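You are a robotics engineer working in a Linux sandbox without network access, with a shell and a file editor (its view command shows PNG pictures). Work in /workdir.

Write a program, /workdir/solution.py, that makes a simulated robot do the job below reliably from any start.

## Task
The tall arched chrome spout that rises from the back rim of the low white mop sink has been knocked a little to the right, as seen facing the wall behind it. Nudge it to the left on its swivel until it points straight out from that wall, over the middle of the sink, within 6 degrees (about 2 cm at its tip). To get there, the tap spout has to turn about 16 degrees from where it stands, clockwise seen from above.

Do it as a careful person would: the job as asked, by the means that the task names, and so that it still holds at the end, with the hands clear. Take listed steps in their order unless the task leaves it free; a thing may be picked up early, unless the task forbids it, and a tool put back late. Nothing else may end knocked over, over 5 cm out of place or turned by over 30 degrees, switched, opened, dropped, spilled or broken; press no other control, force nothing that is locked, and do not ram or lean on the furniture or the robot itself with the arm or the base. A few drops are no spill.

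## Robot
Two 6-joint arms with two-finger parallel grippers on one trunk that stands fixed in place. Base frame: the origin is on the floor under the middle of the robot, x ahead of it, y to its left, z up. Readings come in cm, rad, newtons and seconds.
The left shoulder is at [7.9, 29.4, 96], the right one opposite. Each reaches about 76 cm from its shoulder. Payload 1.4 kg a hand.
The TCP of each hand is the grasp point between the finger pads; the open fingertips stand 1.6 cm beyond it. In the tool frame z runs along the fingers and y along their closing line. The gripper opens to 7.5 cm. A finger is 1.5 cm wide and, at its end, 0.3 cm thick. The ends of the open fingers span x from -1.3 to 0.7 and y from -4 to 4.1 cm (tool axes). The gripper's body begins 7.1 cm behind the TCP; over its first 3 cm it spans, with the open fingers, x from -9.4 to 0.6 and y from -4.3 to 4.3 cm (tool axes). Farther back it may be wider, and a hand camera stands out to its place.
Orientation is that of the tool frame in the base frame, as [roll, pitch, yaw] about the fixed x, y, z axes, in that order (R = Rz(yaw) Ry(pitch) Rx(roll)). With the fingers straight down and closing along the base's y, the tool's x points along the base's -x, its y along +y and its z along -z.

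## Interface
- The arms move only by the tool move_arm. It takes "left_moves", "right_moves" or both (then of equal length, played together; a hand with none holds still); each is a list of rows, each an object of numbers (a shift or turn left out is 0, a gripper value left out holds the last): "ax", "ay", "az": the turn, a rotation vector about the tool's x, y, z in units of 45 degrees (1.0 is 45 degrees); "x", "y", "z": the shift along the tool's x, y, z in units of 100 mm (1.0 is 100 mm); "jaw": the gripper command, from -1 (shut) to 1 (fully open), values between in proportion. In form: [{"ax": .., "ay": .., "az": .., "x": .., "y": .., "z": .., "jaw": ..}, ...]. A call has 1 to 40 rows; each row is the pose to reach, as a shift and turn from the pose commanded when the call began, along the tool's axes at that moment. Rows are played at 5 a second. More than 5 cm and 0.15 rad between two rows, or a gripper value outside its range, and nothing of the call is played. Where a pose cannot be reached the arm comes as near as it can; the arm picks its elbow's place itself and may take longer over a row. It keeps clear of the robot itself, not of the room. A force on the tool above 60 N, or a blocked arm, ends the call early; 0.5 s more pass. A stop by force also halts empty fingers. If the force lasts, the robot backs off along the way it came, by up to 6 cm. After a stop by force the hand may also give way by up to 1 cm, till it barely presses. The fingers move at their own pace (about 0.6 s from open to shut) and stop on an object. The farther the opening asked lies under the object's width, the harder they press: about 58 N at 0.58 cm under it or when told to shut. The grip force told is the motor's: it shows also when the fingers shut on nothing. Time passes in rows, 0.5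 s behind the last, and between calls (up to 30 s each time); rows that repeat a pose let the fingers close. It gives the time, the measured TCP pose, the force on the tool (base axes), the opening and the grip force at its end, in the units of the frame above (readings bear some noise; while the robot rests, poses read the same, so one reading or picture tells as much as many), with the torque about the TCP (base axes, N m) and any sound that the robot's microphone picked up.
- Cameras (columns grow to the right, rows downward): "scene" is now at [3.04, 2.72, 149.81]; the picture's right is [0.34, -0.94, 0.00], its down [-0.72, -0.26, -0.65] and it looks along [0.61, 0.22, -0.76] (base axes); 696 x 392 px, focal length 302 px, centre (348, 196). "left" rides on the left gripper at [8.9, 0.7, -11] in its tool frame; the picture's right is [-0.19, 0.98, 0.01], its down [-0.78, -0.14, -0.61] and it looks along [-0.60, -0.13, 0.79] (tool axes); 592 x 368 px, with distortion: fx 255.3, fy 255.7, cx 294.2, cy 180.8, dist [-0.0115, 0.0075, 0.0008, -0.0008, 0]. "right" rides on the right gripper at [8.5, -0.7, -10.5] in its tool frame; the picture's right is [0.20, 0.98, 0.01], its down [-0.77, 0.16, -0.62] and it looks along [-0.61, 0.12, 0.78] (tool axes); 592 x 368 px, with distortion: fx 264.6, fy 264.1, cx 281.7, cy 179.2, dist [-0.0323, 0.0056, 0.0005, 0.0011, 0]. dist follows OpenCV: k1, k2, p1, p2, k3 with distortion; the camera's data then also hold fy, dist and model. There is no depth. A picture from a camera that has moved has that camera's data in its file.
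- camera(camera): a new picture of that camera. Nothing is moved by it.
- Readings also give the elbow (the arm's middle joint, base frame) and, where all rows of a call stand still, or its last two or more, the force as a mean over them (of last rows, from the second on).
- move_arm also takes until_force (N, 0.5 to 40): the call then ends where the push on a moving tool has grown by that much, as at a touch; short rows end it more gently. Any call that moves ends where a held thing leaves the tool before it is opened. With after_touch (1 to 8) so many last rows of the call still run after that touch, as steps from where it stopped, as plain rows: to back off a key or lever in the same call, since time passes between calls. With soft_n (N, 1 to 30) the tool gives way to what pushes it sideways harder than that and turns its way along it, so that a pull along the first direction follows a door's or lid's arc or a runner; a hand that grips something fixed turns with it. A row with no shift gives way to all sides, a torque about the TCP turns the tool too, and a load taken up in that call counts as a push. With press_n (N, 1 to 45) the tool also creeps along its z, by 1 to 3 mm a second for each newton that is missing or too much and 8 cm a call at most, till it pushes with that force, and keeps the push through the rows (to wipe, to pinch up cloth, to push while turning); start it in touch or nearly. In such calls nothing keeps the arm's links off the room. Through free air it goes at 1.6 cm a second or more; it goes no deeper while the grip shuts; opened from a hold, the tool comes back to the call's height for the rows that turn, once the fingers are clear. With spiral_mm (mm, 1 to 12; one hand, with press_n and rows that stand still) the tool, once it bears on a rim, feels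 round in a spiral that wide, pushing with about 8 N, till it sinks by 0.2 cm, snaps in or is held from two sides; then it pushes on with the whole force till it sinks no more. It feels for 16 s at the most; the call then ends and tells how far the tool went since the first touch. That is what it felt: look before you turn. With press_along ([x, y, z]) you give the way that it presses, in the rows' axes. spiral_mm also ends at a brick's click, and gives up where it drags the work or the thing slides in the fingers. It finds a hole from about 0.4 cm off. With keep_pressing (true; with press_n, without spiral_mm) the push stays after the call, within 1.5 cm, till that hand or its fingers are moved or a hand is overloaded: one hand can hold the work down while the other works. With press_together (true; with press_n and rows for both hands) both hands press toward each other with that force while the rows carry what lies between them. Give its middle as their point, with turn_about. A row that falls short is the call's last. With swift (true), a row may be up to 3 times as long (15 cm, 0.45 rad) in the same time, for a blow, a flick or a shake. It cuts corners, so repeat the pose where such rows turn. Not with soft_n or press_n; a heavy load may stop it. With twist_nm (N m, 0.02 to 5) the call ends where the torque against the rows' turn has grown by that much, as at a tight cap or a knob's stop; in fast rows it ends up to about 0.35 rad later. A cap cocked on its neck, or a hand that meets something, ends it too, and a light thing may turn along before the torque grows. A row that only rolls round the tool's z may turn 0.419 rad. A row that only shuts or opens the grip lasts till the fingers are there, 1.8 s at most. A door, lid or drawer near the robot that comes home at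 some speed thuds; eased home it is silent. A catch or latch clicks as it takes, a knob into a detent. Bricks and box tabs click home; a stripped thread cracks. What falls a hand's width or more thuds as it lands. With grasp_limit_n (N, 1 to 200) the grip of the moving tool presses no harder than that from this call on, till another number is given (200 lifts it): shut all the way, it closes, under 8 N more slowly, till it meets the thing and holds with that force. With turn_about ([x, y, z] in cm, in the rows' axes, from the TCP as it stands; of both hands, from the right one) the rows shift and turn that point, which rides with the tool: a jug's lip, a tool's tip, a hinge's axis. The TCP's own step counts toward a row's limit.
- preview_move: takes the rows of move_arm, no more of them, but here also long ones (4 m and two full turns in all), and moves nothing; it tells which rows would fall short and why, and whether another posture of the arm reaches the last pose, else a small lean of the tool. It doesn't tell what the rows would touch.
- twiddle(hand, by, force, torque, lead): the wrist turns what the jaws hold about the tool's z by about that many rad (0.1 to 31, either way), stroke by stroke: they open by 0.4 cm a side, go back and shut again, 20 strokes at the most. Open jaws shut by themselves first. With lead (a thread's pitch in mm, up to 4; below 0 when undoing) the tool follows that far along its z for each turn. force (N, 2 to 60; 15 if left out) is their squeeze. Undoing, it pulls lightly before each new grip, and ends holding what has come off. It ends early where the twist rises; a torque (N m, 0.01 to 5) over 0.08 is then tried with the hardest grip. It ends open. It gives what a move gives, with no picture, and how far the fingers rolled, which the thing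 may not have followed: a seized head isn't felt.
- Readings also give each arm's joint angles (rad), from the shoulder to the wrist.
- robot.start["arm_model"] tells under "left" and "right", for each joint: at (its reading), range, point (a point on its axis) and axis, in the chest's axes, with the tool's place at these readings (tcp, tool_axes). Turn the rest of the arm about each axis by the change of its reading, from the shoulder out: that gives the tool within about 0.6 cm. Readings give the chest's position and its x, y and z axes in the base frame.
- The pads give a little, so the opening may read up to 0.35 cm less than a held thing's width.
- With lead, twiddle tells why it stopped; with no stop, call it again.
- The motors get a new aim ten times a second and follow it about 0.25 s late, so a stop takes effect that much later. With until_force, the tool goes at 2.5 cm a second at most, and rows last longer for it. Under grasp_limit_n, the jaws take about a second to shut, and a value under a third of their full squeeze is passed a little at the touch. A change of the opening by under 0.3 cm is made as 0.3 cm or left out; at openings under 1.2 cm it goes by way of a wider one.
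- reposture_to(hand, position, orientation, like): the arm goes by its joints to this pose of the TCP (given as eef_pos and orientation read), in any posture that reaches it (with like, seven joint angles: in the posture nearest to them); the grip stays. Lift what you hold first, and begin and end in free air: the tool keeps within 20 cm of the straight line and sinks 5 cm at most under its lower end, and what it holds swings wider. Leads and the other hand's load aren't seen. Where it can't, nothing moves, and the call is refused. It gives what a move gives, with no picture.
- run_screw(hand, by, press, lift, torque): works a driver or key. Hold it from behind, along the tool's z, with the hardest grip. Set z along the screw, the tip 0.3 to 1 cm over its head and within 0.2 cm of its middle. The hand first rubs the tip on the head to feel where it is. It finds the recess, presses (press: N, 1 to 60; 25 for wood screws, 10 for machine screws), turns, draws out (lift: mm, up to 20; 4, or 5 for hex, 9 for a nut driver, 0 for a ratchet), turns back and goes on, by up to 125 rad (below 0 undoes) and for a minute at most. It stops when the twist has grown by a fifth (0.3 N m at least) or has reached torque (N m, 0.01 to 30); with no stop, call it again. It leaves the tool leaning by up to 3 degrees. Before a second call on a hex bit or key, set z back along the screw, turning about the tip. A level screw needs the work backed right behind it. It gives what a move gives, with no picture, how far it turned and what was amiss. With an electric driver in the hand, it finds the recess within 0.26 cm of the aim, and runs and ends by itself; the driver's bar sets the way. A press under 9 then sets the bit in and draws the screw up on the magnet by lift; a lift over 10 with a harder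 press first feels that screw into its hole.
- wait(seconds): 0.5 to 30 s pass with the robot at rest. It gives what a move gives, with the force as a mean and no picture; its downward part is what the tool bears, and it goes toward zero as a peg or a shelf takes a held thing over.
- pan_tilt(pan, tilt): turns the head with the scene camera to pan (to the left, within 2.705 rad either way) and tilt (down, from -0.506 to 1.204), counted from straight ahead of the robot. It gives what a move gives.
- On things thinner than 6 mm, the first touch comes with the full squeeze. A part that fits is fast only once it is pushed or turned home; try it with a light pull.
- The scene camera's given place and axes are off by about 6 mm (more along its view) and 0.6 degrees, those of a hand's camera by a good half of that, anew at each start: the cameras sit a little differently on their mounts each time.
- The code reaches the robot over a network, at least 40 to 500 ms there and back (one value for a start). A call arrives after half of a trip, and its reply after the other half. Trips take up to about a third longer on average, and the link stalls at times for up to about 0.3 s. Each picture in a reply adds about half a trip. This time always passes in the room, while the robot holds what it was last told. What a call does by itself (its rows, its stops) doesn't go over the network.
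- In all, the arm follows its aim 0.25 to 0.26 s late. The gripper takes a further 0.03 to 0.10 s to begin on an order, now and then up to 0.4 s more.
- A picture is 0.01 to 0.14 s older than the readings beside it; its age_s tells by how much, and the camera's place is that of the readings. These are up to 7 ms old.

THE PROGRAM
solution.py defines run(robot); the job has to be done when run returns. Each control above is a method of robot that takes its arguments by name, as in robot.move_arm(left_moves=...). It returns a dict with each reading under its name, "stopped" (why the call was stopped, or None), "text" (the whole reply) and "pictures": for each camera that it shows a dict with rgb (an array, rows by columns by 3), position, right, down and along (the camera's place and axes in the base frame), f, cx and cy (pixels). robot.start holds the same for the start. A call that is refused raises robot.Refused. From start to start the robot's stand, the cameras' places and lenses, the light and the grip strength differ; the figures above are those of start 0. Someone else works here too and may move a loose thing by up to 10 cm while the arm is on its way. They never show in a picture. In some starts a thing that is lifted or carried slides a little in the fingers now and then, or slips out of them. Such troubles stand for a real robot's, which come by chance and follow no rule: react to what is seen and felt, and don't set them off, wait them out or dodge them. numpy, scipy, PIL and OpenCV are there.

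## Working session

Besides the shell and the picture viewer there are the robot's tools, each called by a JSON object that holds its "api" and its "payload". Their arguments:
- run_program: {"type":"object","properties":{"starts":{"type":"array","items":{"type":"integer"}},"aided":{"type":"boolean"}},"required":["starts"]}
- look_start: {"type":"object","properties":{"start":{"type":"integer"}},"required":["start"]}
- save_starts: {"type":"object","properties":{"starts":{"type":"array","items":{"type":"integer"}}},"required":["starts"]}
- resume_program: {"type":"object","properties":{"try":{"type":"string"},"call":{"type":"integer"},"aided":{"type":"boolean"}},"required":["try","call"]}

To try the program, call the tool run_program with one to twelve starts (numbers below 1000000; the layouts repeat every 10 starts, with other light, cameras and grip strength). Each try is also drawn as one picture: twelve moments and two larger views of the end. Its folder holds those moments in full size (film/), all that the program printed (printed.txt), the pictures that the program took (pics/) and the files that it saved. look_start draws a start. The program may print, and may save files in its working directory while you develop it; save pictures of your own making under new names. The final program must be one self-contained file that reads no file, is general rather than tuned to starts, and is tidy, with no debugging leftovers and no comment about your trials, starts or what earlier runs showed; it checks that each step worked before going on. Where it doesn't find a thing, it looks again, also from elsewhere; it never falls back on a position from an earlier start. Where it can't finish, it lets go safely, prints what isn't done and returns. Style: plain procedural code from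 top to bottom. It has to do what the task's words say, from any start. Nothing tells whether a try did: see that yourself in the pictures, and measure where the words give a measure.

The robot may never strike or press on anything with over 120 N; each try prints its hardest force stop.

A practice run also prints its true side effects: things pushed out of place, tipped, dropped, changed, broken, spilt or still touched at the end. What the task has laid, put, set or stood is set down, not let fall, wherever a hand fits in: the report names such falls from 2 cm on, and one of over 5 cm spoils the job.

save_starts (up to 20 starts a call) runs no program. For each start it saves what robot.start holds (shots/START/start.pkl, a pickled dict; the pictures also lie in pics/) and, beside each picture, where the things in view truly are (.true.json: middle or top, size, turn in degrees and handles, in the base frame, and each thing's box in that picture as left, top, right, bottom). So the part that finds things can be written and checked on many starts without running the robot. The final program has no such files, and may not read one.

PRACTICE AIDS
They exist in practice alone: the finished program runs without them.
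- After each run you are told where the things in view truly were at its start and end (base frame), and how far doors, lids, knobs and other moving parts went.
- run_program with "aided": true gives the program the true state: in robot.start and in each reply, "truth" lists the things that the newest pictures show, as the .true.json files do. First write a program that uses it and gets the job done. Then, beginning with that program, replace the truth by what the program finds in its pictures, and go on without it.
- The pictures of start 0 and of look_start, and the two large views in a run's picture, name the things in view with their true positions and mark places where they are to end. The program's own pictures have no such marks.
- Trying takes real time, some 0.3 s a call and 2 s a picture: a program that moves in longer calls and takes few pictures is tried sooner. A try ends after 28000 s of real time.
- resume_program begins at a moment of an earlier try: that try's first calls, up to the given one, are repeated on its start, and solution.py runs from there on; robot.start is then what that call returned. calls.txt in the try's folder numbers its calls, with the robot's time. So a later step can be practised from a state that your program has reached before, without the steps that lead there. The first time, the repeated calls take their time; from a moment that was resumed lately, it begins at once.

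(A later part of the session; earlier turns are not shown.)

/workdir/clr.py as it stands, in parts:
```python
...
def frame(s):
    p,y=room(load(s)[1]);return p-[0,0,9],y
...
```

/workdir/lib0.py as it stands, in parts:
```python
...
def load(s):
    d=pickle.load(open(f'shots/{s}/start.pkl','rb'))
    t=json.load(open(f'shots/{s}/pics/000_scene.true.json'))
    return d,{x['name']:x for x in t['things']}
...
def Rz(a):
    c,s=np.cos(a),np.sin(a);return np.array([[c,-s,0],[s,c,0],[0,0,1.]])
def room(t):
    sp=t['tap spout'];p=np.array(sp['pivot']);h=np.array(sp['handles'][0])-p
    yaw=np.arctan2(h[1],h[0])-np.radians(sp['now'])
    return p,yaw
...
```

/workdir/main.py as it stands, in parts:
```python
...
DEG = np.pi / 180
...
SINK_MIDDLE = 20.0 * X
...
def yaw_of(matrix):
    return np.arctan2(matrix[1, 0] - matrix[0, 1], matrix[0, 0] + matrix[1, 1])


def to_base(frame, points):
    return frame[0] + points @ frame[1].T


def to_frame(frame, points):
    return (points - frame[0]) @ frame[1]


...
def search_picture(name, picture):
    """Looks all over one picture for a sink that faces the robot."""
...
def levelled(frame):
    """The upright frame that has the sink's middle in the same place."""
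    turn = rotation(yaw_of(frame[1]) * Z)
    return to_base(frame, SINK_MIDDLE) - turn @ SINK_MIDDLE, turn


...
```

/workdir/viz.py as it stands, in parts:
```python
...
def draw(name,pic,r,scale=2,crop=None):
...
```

```bash
cd /workdir && cp main.py solution.py && nproc && cat > t2.py <<'EOF'
import os
os.environ['OMP_NUM_THREADS']='1';os.environ['OPENBLAS_NUM_THREADS']='1'
import sys,pickle,json,glob
from main import *
import lib0
from multiprocessing import Pool
cv2.setNumThreads(1)
def job(s):
    d=pickle.load(open(f'shots/{s}/start.pkl','rb'))
    p,y=lib0.room(lib0.load(s%10)[1]);T=(p-[0,0,9],lib0.Rz(y))
    out=[]
    for n,pic in d['pictures'].items():
        f,sup=search_picture(n,pic)
        if f is None: out.append((0,n,99,99));continue
        f=levelled(f)
        out.append((sup,n,np.linalg.norm((to_base(f,SINK_MIDDLE)-to_base(T,SINK_MIDDLE))[:2]),yaw_of(T[1].T@f[1])/DEG))
    return s,sorted(out,reverse=True)
with Pool() as P:
    for s,o in P.imap(job,range(40,100)):
        print(s,' | '.join('%.2f %-5s %5.1fcm %6.1f'%x for x in o),'<<<' if o[0][0]<.52 or o[0][2]>7 or abs(o[0][3])>7 else '')
EOF
time python t2.py
```

```text
2
40 0.71 right   4.0cm    2.3 | 0.67 scene   2.0cm    0.3 | 0.64 left    3.4cm   -2.6 
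41 0.70 right   2.6cm    2.1 | 0.66 scene   1.3cm    0.3 | 0.60 left    2.5cm    0.1 
42 0.72 left    4.0cm    0.8 | 0.69 right   1.8cm   -2.6 | 0.68 scene   1.0cm    0.2 
43 0.67 left    1.8cm   -1.8 | 0.66 scene   1.4cm   -0.1 | 0.62 right   0.4cm   -2.9 
44 0.67 scene   0.5cm    0.7 | 0.67 right   0.7cm   -3.3 | 0.62 left    4.0cm   -1.5 
45 0.67 right   2.0cm   -2.8 | 0.37 scene   1.2cm    0.1 | 0.29 left   46.8cm    1.8 
46 0.60 right   1.2cm   -0.7 | 0.46 left    1.6cm    0.7 | 0.36 scene   0.6cm    0.3 
47 0.72 right   2.4cm    4.5 | 0.66 left    1.8cm    4.2 | 0.64 scene   2.4cm    0.6 
48 0.71 left    1.0cm    3.7 | 0.68 right   1.0cm   -2.0 | 0.63 scene   1.3cm    0.4 
49 0.68 right   3.7cm    1.4 | 0.68 left    1.0cm    0.9 | 0.66 scene   1.1cm    0.6 
50 0.69 right   3.6cm    2.6 | 0.67 scene   1.6cm    0.5 | 0.62 left    3.2cm   -2.5 
51 0.69 right   2.5cm    2.2 | 0.61 left    1.7cm    0.2 | 0.57 scene   1.1cm   -0.6 
52 0.67 right   1.3cm   -2.4 | 0.63 left    4.1cm    0.9 | 0.51 scene   1.3cm    0.3 
53 0.69 left    0.9cm   -2.1 | 0.67 right   0.8cm   -2.9 | 0.61 scene   1.2cm   -0.1 
54 0.68 right   0.8cm   -3.5 | 0.66 left    3.3cm   -1.6 | 0.46 scene   0.4cm   -0.6 
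55 0.65 right   1.9cm   -2.8 | 0.45 left    3.1cm    1.7 | 0.27 scene  40.1cm  126.3 
56 0.69 right   0.7cm   -0.5 | 0.35 left    2.8cm    0.4 | 0.31 scene   0.7cm    0.1 
57 0.71 scene   1.5cm    1.2 | 0.67 right   3.1cm    4.6 | 0.62 left    1.9cm    4.1 
58 0.69 left    1.5cm    3.6 | 0.69 right   1.4cm   -1.9 | 0.58 scene   0.7cm    0.4 
59 0.73 right   3.5cm    1.2 | 0.67 scene   0.7cm    0.0 | 0.64 left    0.9cm    0.7 
60 0.72 left    3.0cm   -2.5 | 0.70 right   4.0cm    2.3 | 0.61 scene   0.8cm    0.9 
61 0.72 right   3.6cm    2.1 | 0.71 left    1.6cm   -0.1 | 0.70 scene   1.7cm    0.4 
62 0.69 right   1.1cm   -2.6 | 0.66 left    3.8cm    0.6 | 0.62 scene   0.6cm   -0.5 
63 0.71 left    1.3cm   -2.3 | 0.67 right   0.4cm   -3.0 | 0.67 scene   0.5cm    0.4 
64 0.71 right   0.5cm   -3.1 | 0.67 left    3.4cm   -1.8 | 0.66 scene   0.9cm    0.5 
65 0.72 left    2.5cm    2.0 | 0.66 right   2.4cm   -3.3 | 0.42 scene   0.6cm   -0.2 
66 0.58 right   1.4cm   -1.0 | 0.54 left    2.3cm    0.1 | 0.39 scene  15.9cm   -1.1 
67 0.74 right   2.3cm    4.9 | 0.72 scene   1.8cm    1.0 | 0.67 left    1.5cm    3.8 
68 0.75 scene   0.6cm   -0.3 | 0.65 left    1.3cm    3.3 | 0.65 right   1.5cm   -2.5 
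69 0.71 scene   0.6cm    0.0 | 0.60 right   4.5cm    1.9 | 0.59 left    0.6cm    1.0 
70 0.71 right   3.1cm    2.2 | 0.68 left    3.4cm   -2.6 | 0.64 scene   0.2cm    0.4 
71 0.71 scene   1.2cm   -0.6 | 0.70 right   3.7cm    2.4 | 0.66 left    1.1cm   -0.1 
72 0.69 right   1.8cm   -2.6 | 0.67 left    3.1cm    0.6 | 0.61 scene   2.3cm    0.1 
73 0.70 scene   2.0cm   -0.4 | 0.70 right   0.6cm   -2.4 | 0.64 left    1.5cm   -2.2 
74 0.68 right   0.7cm   -3.1 | 0.64 left    3.3cm   -1.6 | 0.53 scene   2.4cm    0.7 
75 0.62 right   1.4cm   -3.2 | 0.33 left   46.6cm   81.3 | 0.25 scene  37.8cm   91.6 
76 0.63 right   1.8cm   -0.8 | 0.32 scene  32.0cm   90.2 | 0.23 left   24.2cm   -0.3 
77 0.73 right   2.4cm    4.5 | 0.71 scene   1.0cm    0.2 | 0.70 left    1.7cm    4.1 
78 0.68 left    0.7cm    3.2 | 0.64 scene   1.0cm   -0.0 | 0.64 right   1.9cm   -2.2 
79 0.65 right   4.0cm    1.9 | 0.63 left    1.1cm    1.1 | 0.57 scene   1.0cm   -0.3 
80 0.69 scene   0.7cm    0.2 | 0.68 right   4.1cm    2.3 | 0.60 left    2.8cm   -2.7 
81 0.70 right   2.9cm    2.1 | 0.68 scene   1.0cm    0.7 | 0.66 left    1.6cm    0.1 
82 0.72 right   1.5cm   -2.5 | 0.66 scene   1.4cm   -0.0 | 0.66 left    3.4cm    0.5 
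83 0.68 right   0.8cm   -2.6 | 0.65 left    1.4cm   -2.4 | 0.64 scene   1.3cm   -0.2 
84 0.72 scene   1.3cm   -0.2 | 0.68 right   0.2cm   -3.3 | 0.51 left    3.1cm   -1.3 
85 0.46 right   1.3cm   -2.8 | 0.41 scene   0.8cm    0.8 | 0.27 left   15.2cm    3.3 <<<
86 0.72 left    1.7cm    0.2 | 0.45 right   1.4cm   -1.2 | 0.37 scene  14.6cm    0.1 
87 0.70 scene   2.0cm    0.6 | 0.68 right   2.7cm    4.4 | 0.65 left    1.3cm    4.5 
88 0.67 left    0.3cm    3.3 | 0.62 right   1.8cm   -2.1 | 0.51 scene   0.2cm    0.7 
89 0.72 scene   1.1cm    0.2 | 0.64 left    0.4cm    1.0 | 0.54 right   3.9cm    1.7 
90 0.65 right   3.4cm    2.4 | 0.63 scene   1.6cm   -0.3 | 0.56 left    3.3cm   -2.2 
91 0.72 right   3.4cm    2.0 | 0.63 scene   0.9cm    0.0 | 0.61 left    1.5cm    0.1 
92 0.75 left    3.3cm    0.8 | 0.69 right   1.7cm   -2.4 | 0.66 scene   1.5cm    0.5 
93 0.72 scene   0.9cm    0.3 | 0.68 right   0.3cm   -2.6 | 0.68 left    1.4cm   -2.4 
94 0.71 right   0.9cm   -3.4 | 0.69 scene   0.9cm    0.0 | 0.68 left    2.3cm   -1.2 
95 0.68 left    2.8cm    2.0 | 0.48 right   2.2cm   -2.6 | 0.43 scene   0.6cm    0.6 
96 0.63 right   1.7cm   -0.8 | 0.37 left    2.9cm    0.1 | 0.34 scene  65.4cm  -89.9 
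97 0.75 scene   0.7cm   -0.1 | 0.67 left    1.5cm    4.2 | 0.64 right   3.0cm    4.7 
98 0.70 scene   0.3cm    0.4 | 0.65 left    1.2cm    3.5 | 0.65 right   0.4cm   -1.9 
99 0.71 right   4.5cm    1.7 | 0.68 scene   0.3cm    0.6 | 0.49 left    0.6cm    0.8 
real	1m35.736s
user	3m3.380s
sys	0m3.296s
```

```bash
cd /workdir && cat > viz3.py <<'EOF'
import sys,pickle
from main import *
from viz import draw
rows=[]
for s in sys.argv[2:]:
    d=pickle.load(open(f'shots/{s}/start.pkl','rb'));r=[]
    for n in('scene','left','right'):
        pic=d['pictures'][n];f,sup=search_picture(n,pic)
        im=draw(n,pic,(f,16*DEG),1.3 if n!='scene' else 1.2)
        im=cv2.resize(im,(770,478));cv2.putText(im,f'{s} {n} {sup:.2f}',(100,30),0,1,(0,255,255),2);r.append(im)
    rows.append(np.hstack(r))
cv2.imwrite(sys.argv[1],np.vstack(rows))
EOF
python viz3.py v4.png 85 86 76
```

```text
(no output)
```

View /workdir/v4.png

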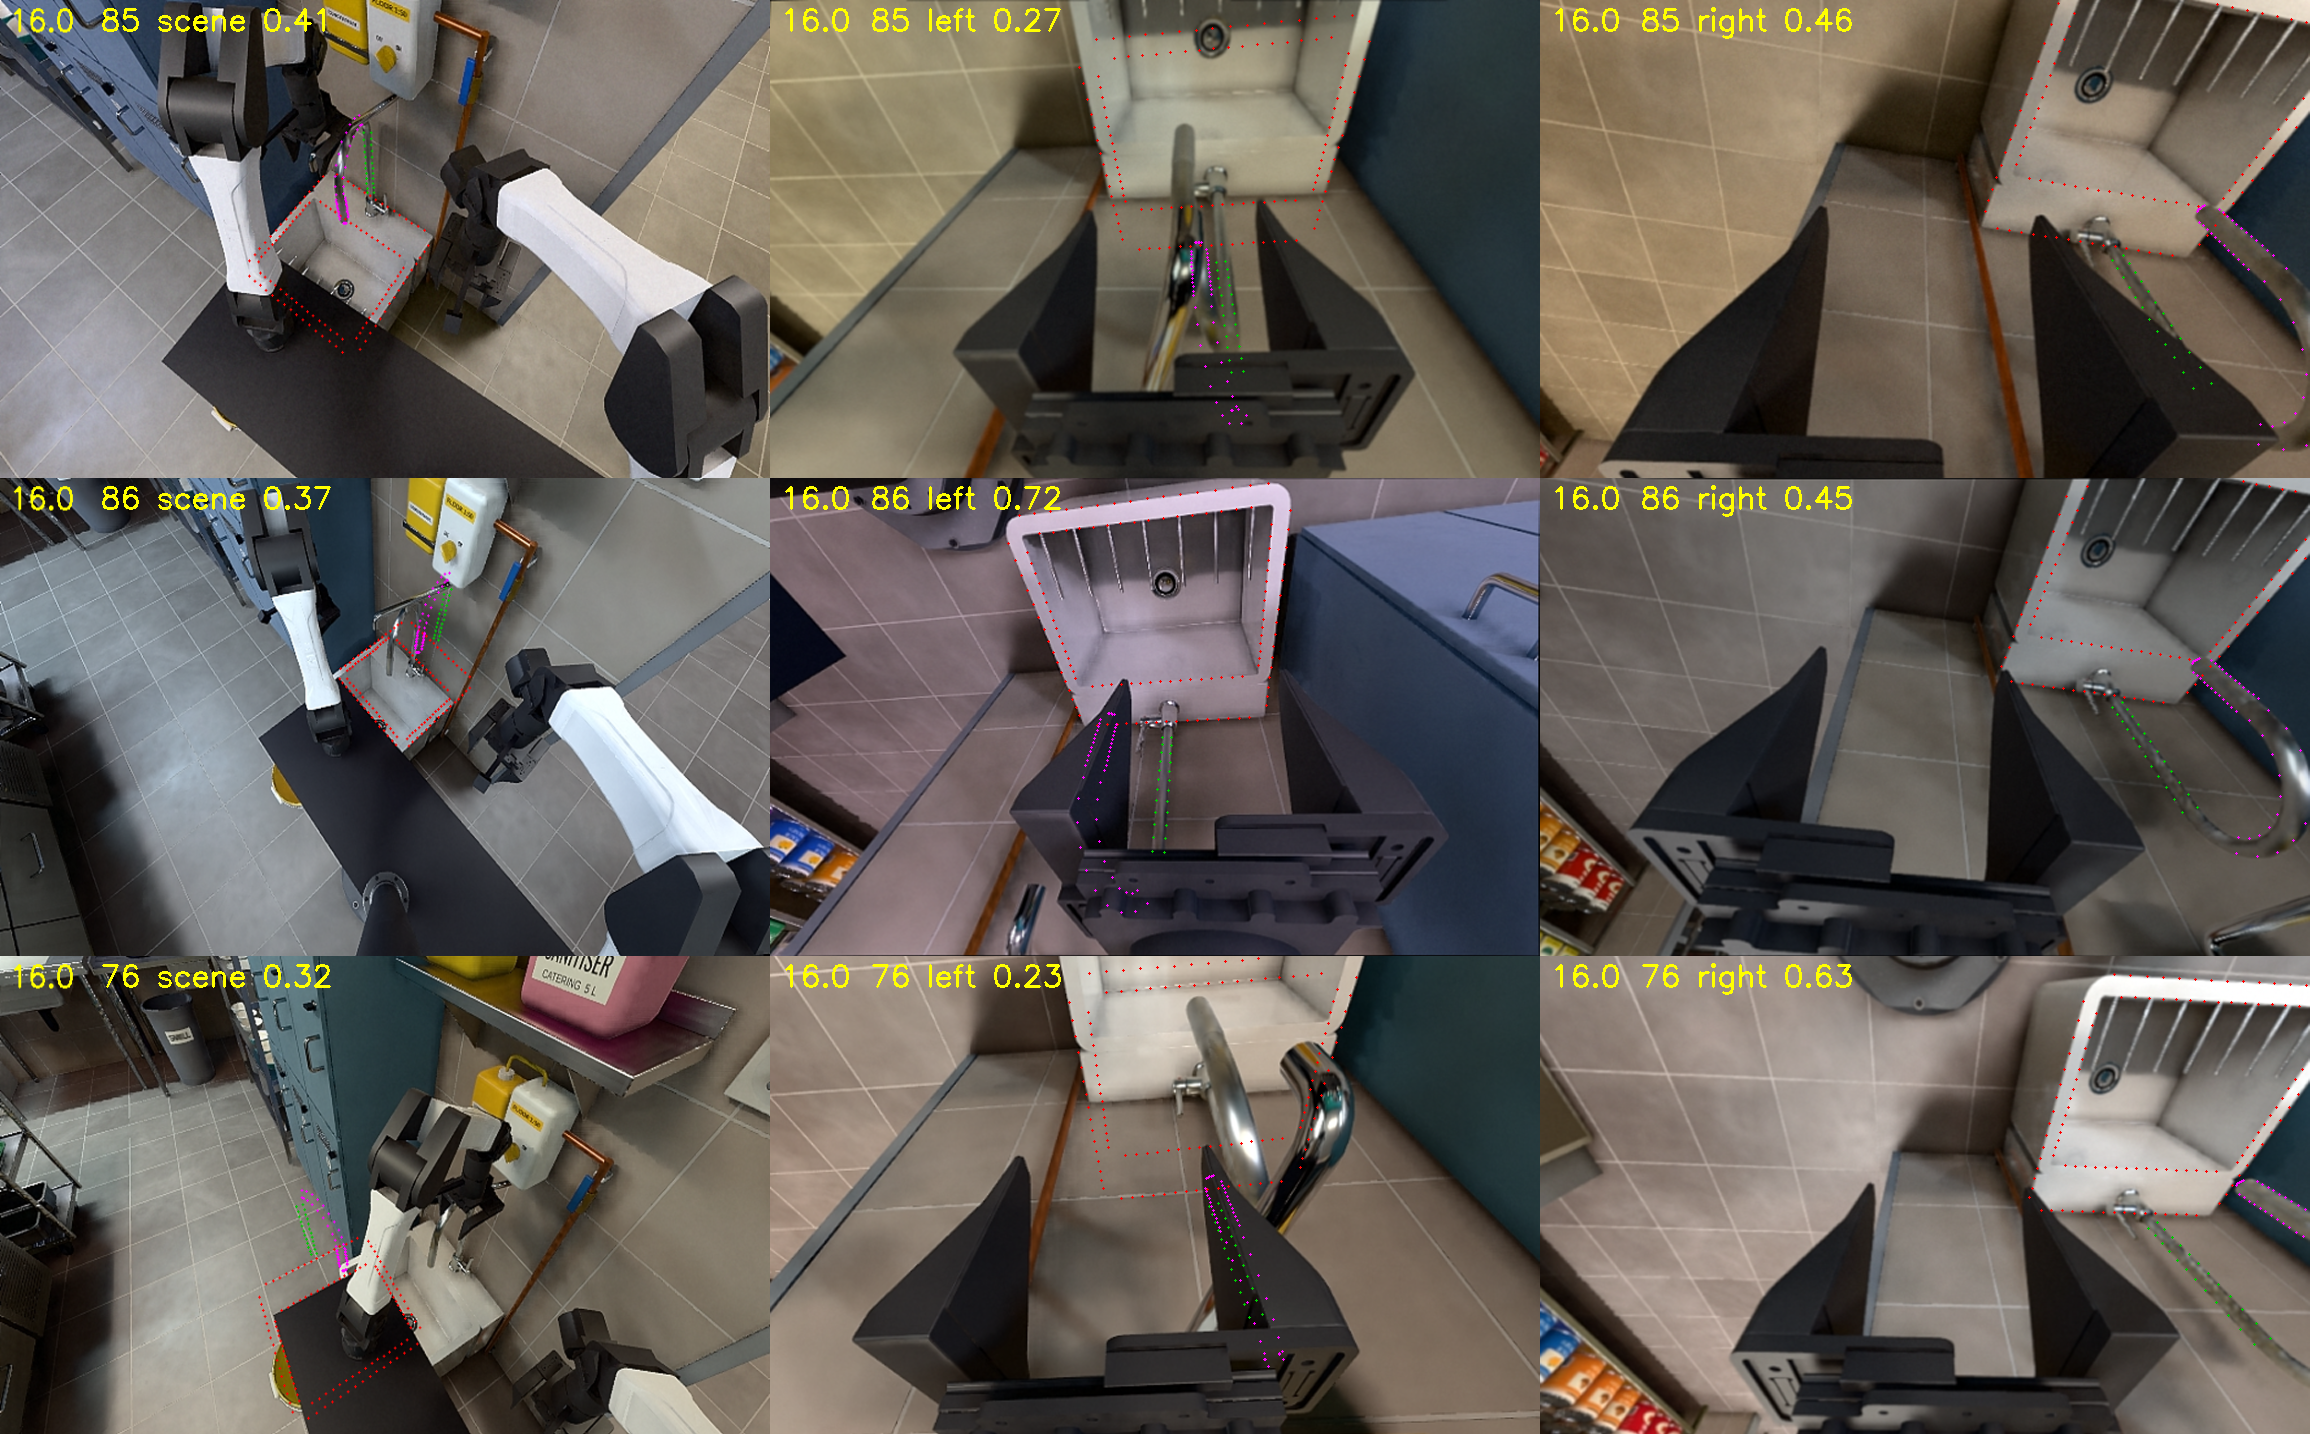

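```bash
cd /workdir && cat > clr7.py <<'EOF'
from clr import *
import pickle
import main as M
np.set_printoptions(precision=1,suppress=True,linewidth=200)
S=list(range(20))+list(range(40,100))
A={s:pickle.load(open(f'shots/{s}/start.pkl','rb')) for s in S}
for side in('left','right'):
    P=np.array([A[s][side+'_eef_pos'] for s in S]);print(side,P.min(0),P.max(0))
    O=np.array([A[s][side+'_orientation'] for s in S]);print(np.abs(O).min(0),np.abs(O).max(0))
for s in sorted(S,key=lambda s:(s%10,s)):
    p,y=frame(s%10);F=(p,Rz(y))
    print(s,'L',M.to_frame(F,np.array(A[s]['left_eef_pos'])),'R',M.to_frame(F,np.array(A[s]['right_eef_pos'])),'base',np.array(A[s]['left_eef_pos']),np.array(A[s]['right_eef_pos']))
EOF
python clr7.py
```

```text
left [18.6 11.3 80.5] [43.7 62.9 93. ]
[3.1 0.  3.1] [3.1 0.  3.1]
right [ 26.7 -23.3  82.1] [42.3  5.3 92.3]
[3.1 0.  3.1] [3.1 0.  3.1]
0 L [49.  15.5 56.6] R [25.1 33.6 55.2] base [34.3 19.7 88.7] [ 37.9 -10.1  87.3]
10 L [51.3 11.8 55.3] R [30.  36.9 58.5] base [35.4 23.9 87.4] [32.1 -8.8 90.6]
40 L [45.  11.8 57.2] R [23.3 36.5 51. ] base [39.8 19.4 89.3] [ 37.1 -13.4  83.1]
50 L [49.6 11.1 55.9] R [25.3 33.2 55.9] base [37.1 23.2 88. ] [38.  -9.7 88. ]
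60 L [47.7 15.9 55.2] R [23.1 36.8 51.3] base [35.  18.5 87.3] [ 37.  -13.7  83.4]
70 L [52.7 14.9 52. ] R [30.3 36.5 60.2] base [32.2 22.7 84.1] [32.2 -8.3 92.3]
80 L [46.7  9.3 53.6] R [24.5 34.5 50.1] base [40.4 22.3 85.7] [ 37.7 -11.2  82.2]
90 L [48.2  5.1 50.3] R [30.5 36.2 59.2] base [42.4 26.3 82.4] [32.3 -8.1 91.3]
1 L [49.6  6.8 52.7] R [28.9 36.4 58.9] base [40.6 22.  83.9] [ 36.8 -13.9  90.1]
11 L [50.2  3.7 56. ] R [30.1 33.5 51.8] base [42.2 24.7 87.2] [ 37.8 -10.9  83. ]
41 L [53.9 12.3 58.8] R [31.2 31.5 54.6] base [33.8 20.6 90. ] [38.3 -8.8 85.8]
51 L [50.9 13.4 53.4] R [29.8 34.2 52.5] base [35.4 17.8 84.6] [ 37.5 -11.7  83.7]
61 L [48.5 14.5 59.8] R [29.4 35.1 60.2] base [36.4 15.5 91. ] [ 37.2 -12.6  91.4]
71 L [52.6  6.4 56.2] R [29.8 34.4 59.2] base [38.6 24.2 87.4] [ 37.5 -11.8  90.4]
81 L [51.1  6.8 56.5] R [30.6 32.5 51. ] base [39.5 22.9 87.7] [38.  -9.9 82.2]
91 L [55.1 11.9 52.1] R [25.7 36.8 56.8] base [33.1 21.7 83.3] [ 38.9 -16.4  88. ]
2 L [48.   5.5 53.3] R [34.  35.2 53.9] base [40.9 27.9 85.8] [33.2 -4.  86.4]
12 L [49.9 15.5 51.8] R [32.9 37.6 54.2] base [33.1 21.2 84.3] [32.6 -6.6 86.7]
42 L [48.9 15.9 59.7] R [25.8 38.4 51.5] base [33.7 20.4 92.2] [ 37.7 -11.7  84. ]
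52 L [48.6 16.  55.3] R [33.8 36.  56.6] base [33.9 20.  87.8] [32.9 -4.8 89.1]
62 L [51.3  6.8 55.6] R [33.3 36.9 56.8] base [37.5 28.9 88.1] [32.8 -5.8 89.3]
72 L [48.6 11.5 50.4] R [26.2 37.3 51.5] base [36.6 23.6 82.9] [ 38.  -10.6  84. ]
82 L [54.4 11.5 55.5] R [26.3 37.2 57. ] base [32.1 27.2 88. ] [ 38.  -10.5  89.5]
92 L [46.   8.7 59.7] R [33.6 36.3 51.7] base [40.4 24.1 92.2] [32.9 -5.2 84.2]
3 L [53.3 14.6 57.7] R [24.9 35.1 59.3] base [34.  20.1 90.5] [ 36.5 -14.8  92.1]
13 L [47.9  6.7 51.9] R [21.7 35.9 58. ] base [43.6 21.  84.7] [ 37.9 -17.9  90.8]
43 L [53.  14.6 59.2] R [26.7 32.1 52.4] base [34.2 19.8 92. ] [ 37.6 -11.6  85.2]
53 L [51.4 14.9 52.2] R [24.1 31.9 56. ] base [35.  18.4 85. ] [ 39.5 -13.4  88.8]
63 L [48.8 15.6 55.9] R [24.1 36.6 56.5] base [36.1 15.9 88.7] [ 35.9 -16.5  89.3]
73 L [48.7 15.7 59.7] R [24.6 35.6 56.2] base [36.2 15.9 92.5] [ 36.4 -15.4  89. ]
83 L [48.5 15.7 55.5] R [25.3 34.2 51.6] base [36.2 15.7 88.2] [ 37.  -14.   84.4]
93 L [49.5 10.  58.5] R [24.6 35.4 53.6] base [39.9 20.1 91.3] [ 36.4 -15.3  86.4]
4 L [49.3 10.7 59.3] R [21.9 31.9 59. ] base [36.8 14.4 91.9] [ 40.1 -20.   91.6]
14 L [50.  10.4 49.8] R [24.8 32.8 55.1] base [36.5 15.2 82.4] [ 37.4 -18.5  87.7]
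44 L [49.4 10.6 57.1] R [28.4 30.3 55.9] base [36.8 14.6 89.7] [ 36.8 -14.2  88.5]
54 L [46.3 12.  51.1] R [29.2 28.7 52.4] base [37.9 11.3 83.7] [ 37.4 -12.6  85. ]
64 L [47.9 11.2 54.7] R [18.5 33.  58.2] base [37.3 13.1 87.3] [ 41.6 -23.3  90.8]
74 L [46.9 11.7 50.1] R [28.1 30.7 52.7] base [37.7 12.  82.7] [ 36.7 -14.7  85.3]
84 L [51.2  3.7 59.4] R [23.4 31.7 53.6] base [40.6 20.6 92. ] [ 39.2 -18.8  86.2]
94 L [51.  10.  60.4] R [26.3 35.3 53.4] base [36.1 16.1 93. ] [ 34.5 -19.1  86. ]
5 L [34.5 15.6 49.4] R [32.4 49.6 56.3] base [27.2 35.  80.5] [27.2  1.  87.4]
15 L [30.7  9.6 54.9] R [32.2 49.5 59.2] base [31.3 40.7 86. ] [27.3  1.1 90.3]
45 L [31.7 16.2 60.1] R [32.1 50.2 59. ] base [29.9 34.2 91.2] [27.4  0.3 90.1]
55 L [36.  17.3 53.3] R [32.4 48.1 59.1] base [25.6 33.4 84.4] [27.2  2.4 90.2]
65 L [ 44.5 -11.3  51.8] R [32.6 47.7 58.6] base [18.9 62.5 82.9] [27.1  2.8 89.8]
75 L [38.6 14.6 53. ] R [32.3 48.7 55.6] base [23.1 36.3 84.1] [27.3  1.8 86.7]
85 L [27.5  5.7 56.8] R [33.1 45.3 58.1] base [34.8 44.5 87.9] [26.7  5.3 89.2]
95 L [ 44.7 -11.3  50.2] R [32.2 50.2 59.4] base [18.7 62.5 81.3] [27.3  0.4 90.5]
6 L [41.3 -8.8 59.6] R [32.8 52.8 58.1] base [18.6 62.9 91.6] [27.1  1.3 90.1]
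16 L [41.3 -8.6 53.6] R [32.9 52.  55.3] base [18.6 62.7 85.6] [27.1  2.1 87.3]
46 L [29.5 13.5 55.9] R [32.8 50.7 57.8] base [30.4 40.5 87.9] [27.1  3.4 89.8]
56 L [24.9 14.9 58.2] R [33.3 48.9 57.2] base [35.  39.2 90.2] [26.7  5.2 89.2]
66 L [41.1 -8.7 56.5] R [32.6 53.2 52.6] base [18.8 62.8 88.5] [27.3  0.9 84.6]
76 L [23.1 13.3 57.3] R [33.  50.7 51.5] base [36.8 40.8 89.3] [26.9  3.4 83.5]
86 L [41.2 -8.5 50.8] R [33.  50.5 59.1] base [18.7 62.6 82.8] [26.9  3.6 91.1]
96 L [32.4 13.6 53.9] R [32.7 52.1 53.2] base [27.6 40.5 85.9] [27.2  2.  85.2]
7 L [49.  14.2 60.4] R [23.8 34.5 54.4] base [36.8 14.6 91.6] [ 38.3 -17.6  85.6]
17 L [50.9  5.2 50.9] R [25.6 37.4 58.2] base [42.3 22.  82.1] [ 34.9 -18.3  89.4]
47 L [51.6 10.4 57.4] R [27.4 33.2 50.9] base [38.  19.1 88.6] [ 36.9 -14.2  82.1]
57 L [51.5  2.8 50.2] R [26.8 34.4 57.4] base [43.7 24.  81.4] [ 36.3 -15.4  88.6]
67 L [52.2 13.2 60.2] R [27.  34.  51.4] base [35.5 17.6 91.5] [ 36.6 -14.9  82.6]
77 L [52.2  4.7 57.8] R [27.4 33.3 53.7] base [41.8 23.3 89. ] [ 36.8 -14.2  84.9]
87 L [50.8 13.6 56.3] R [18.3 34.  56.7] base [36.1 16.4 87.5] [ 42.3 -21.4  87.9]
97 L [53.5  9.1 55.1] R [23.7 33.1 55.3] base [37.6 21.4 86.3] [ 39.4 -16.9  86.5]
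8 L [57.  16.1 56.5] R [27.3 35.  51.5] base [35.1 18.1 87.9] [ 41.9 -16.5  82.9]
18 L [54.  17.2 54.4] R [32.1 38.  58.5] base [36.4 15.2 85.8] [ 36.5 -15.   89.9]
48 L [53.8 17.2 52.9] R [30.7 41.2 55.8] base [36.5 15.1 84.3] [ 35.1 -18.3  87.2]
58 L [56.1 16.3 50.7] R [30.9 40.8 58.5] base [35.6 17.3 82.1] [ 35.3 -17.9  89.9]
68 L [54.1  9.5 57.4] R [32.3 37.6 59.6] base [41.9 20.6 88.8] [ 36.6 -14.6  91. ]
78 L [54.6 12.  51.3] R [31.8 38.3 57. ] base [39.8 19.2 82.7] [ 36.4 -15.4  88.4]
88 L [52.  17.9 50.6] R [33.5 35.1 52.3] base [37.2 13.3 82. ] [ 37.6 -12.   83.7]
98 L [57.1 10.1 53.5] R [27.7 36.4 56. ] base [39.4 22.3 84.9] [ 40.6 -17.1  87.4]
9 L [45.6 13.4 54.3] R [25.8 30.4 51.9] base [36.3 15.7 87. ] [ 37.9 -10.3  84.6]
19 L [50.9 11.8 55.2] R [25.2 31.6 55.7] base [33.7 20.7 87.9] [ 37.5 -11.6  88.4]
49 L [49.2  3.1 59.2] R [26.4 29.5 51.3] base [41.1 25.5 91.9] [38.2 -9.2 84. ]
59 L [47.9 12.7 57.2] R [23.5 34.6 52.1] base [35.2 17.9 89.9] [ 36.5 -14.9  84.8]
69 L [50.   5.9 58. ] R [24.  33.8 55.2] base [38.6 24.1 90.7] [ 36.7 -14.   87.9]
79 L [45.7 13.4 49.5] R [22.8 29.8 52.9] base [36.2 15.8 82.2] [ 40.4 -12.1  85.6]
89 L [50. -0. 50.] R [17.9 33.8 53.5] base [42.8 28.2 82.7] [ 41.  -18.4  86.2]
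99 L [48.1  2.3 54.8] R [24.9 32.  50.4] base [42.5 25.2 87.5] [ 37.4 -12.   83.1]
```

{"api": "save_starts", "payload": {"starts": [105,106,115,116,125,126,135,136,145,146,155,156,165,166,175,176,185,186,195,196]}}

```text
shots/105: start.pkl, pics/000_scene.true.json, pics/000_right.true.json, pics/000_left.true.json
shots/106: start.pkl, pics/000_scene.true.json, pics/000_right.true.json, pics/000_left.true.json
shots/115: start.pkl, pics/000_scene.true.json, pics/000_right.true.json, pics/000_left.true.json
shots/116: start.pkl, pics/000_scene.true.json, pics/000_right.true.json, pics/000_left.true.json
shots/125: start.pkl, pics/000_scene.true.json, pics/000_right.true.json, pics/000_left.true.json
shots/126: start.pkl, pics/000_scene.true.json, pics/000_right.true.json, pics/000_left.true.json
shots/135: start.pkl, pics/000_scene.true.json, pics/000_right.true.json, pics/000_left.true.json
shots/136: start.pkl, pics/000_scene.true.json, pics/000_right.true.json, pics/000_left.true.json
shots/145: start.pkl, pics/000_scene.true.json, pics/000_right.true.json, pics/000_left.true.json
shots/146: start.pkl, pics/000_scene.true.json, pics/000_right.true.json, pics/000_left.true.json
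shots/155: start.pkl, pics/000_scene.true.json, pics/000_right.true.json, pics/000_left.true.json
shots/156: start.pkl, pics/000_scene.true.json, pics/000_right.true.json, pics/000_left.true.json
shots/165: start.pkl, pics/000_scene.true.json, pics/000_right.true.json, pics/000_left.true.json
shots/166: start.pkl, pics/000_scene.true.json, pics/000_right.true.json, pics/000_left.true.json
shots/175: start.pkl, pics/000_scene.true.json, pics/000_right.true.json, pics/000_left.true.json
shots/176: start.pkl, pics/000_scene.true.json, pics/000_right.true.json, pics/000_left.true.json
shots/185: start.pkl, pics/000_scene.true.json, pics/000_right.true.json, pics/000_left.true.json
shots/186: start.pkl, pics/000_scene.true.json, pics/000_right.true.json, pics/000_left.true.json
shots/195: start.pkl, pics/000_scene.true.json, pics/000_right.true.json, pics/000_left.true.json
shots/196: start.pkl, pics/000_scene.true.json, pics/000_right.true.json, pics/000_left.true.json
```

{"api": "save_starts", "payload": {"starts": [205,206,215,216,225,226,235,236,245,246,255,256,265,266,275,276,285,286,295,296]}}

```text
shots/205: start.pkl, pics/000_scene.true.json, pics/000_right.true.json, pics/000_left.true.json
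shots/206: start.pkl, pics/000_scene.true.json, pics/000_right.true.json, pics/000_left.true.json
shots/215: start.pkl, pics/000_scene.true.json, pics/000_right.true.json, pics/000_left.true.json
shots/216: start.pkl, pics/000_scene.true.json, pics/000_right.true.json, pics/000_left.true.json
shots/225: start.pkl, pics/000_scene.true.json, pics/000_right.true.json, pics/000_left.true.json
shots/226: start.pkl, pics/000_scene.true.json, pics/000_right.true.json, pics/000_left.true.json
shots/235: start.pkl, pics/000_scene.true.json, pics/000_right.true.json, pics/000_left.true.json
shots/236: start.pkl, pics/000_scene.true.json, pics/000_right.true.json, pics/000_left.true.json
shots/245: start.pkl, pics/000_scene.true.json, pics/000_right.true.json, pics/000_left.true.json
shots/246: start.pkl, pics/000_scene.true.json, pics/000_right.true.json, pics/000_left.true.json
shots/255: start.pkl, pics/000_scene.true.json, pics/000_right.true.json, pics/000_left.true.json
shots/256: start.pkl, pics/000_scene.true.json, pics/000_right.true.json, pics/000_left.true.json
shots/265: start.pkl, pics/000_scene.true.json, pics/000_right.true.json, pics/000_left.true.json
shots/266: start.pkl, pics/000_scene.true.json, pics/000_right.true.json, pics/000_left.true.json
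shots/275: start.pkl, pics/000_scene.true.json, pics/000_right.true.json, pics/000_left.true.json
shots/276: start.pkl, pics/000_scene.true.json, pics/000_right.true.json, pics/000_left.true.json
shots/285: start.pkl, pics/000_scene.true.json, pics/000_right.true.json, pics/000_left.true.json
shots/286: start.pkl, pics/000_scene.true.json, pics/000_right.true.json, pics/000_left.true.json
shots/295: start.pkl, pics/000_scene.true.json, pics/000_right.true.json, pics/000_left.true.json
shots/296: start.pkl, pics/000_scene.true.json, pics/000_right.true.json, pics/000_left.true.json
```

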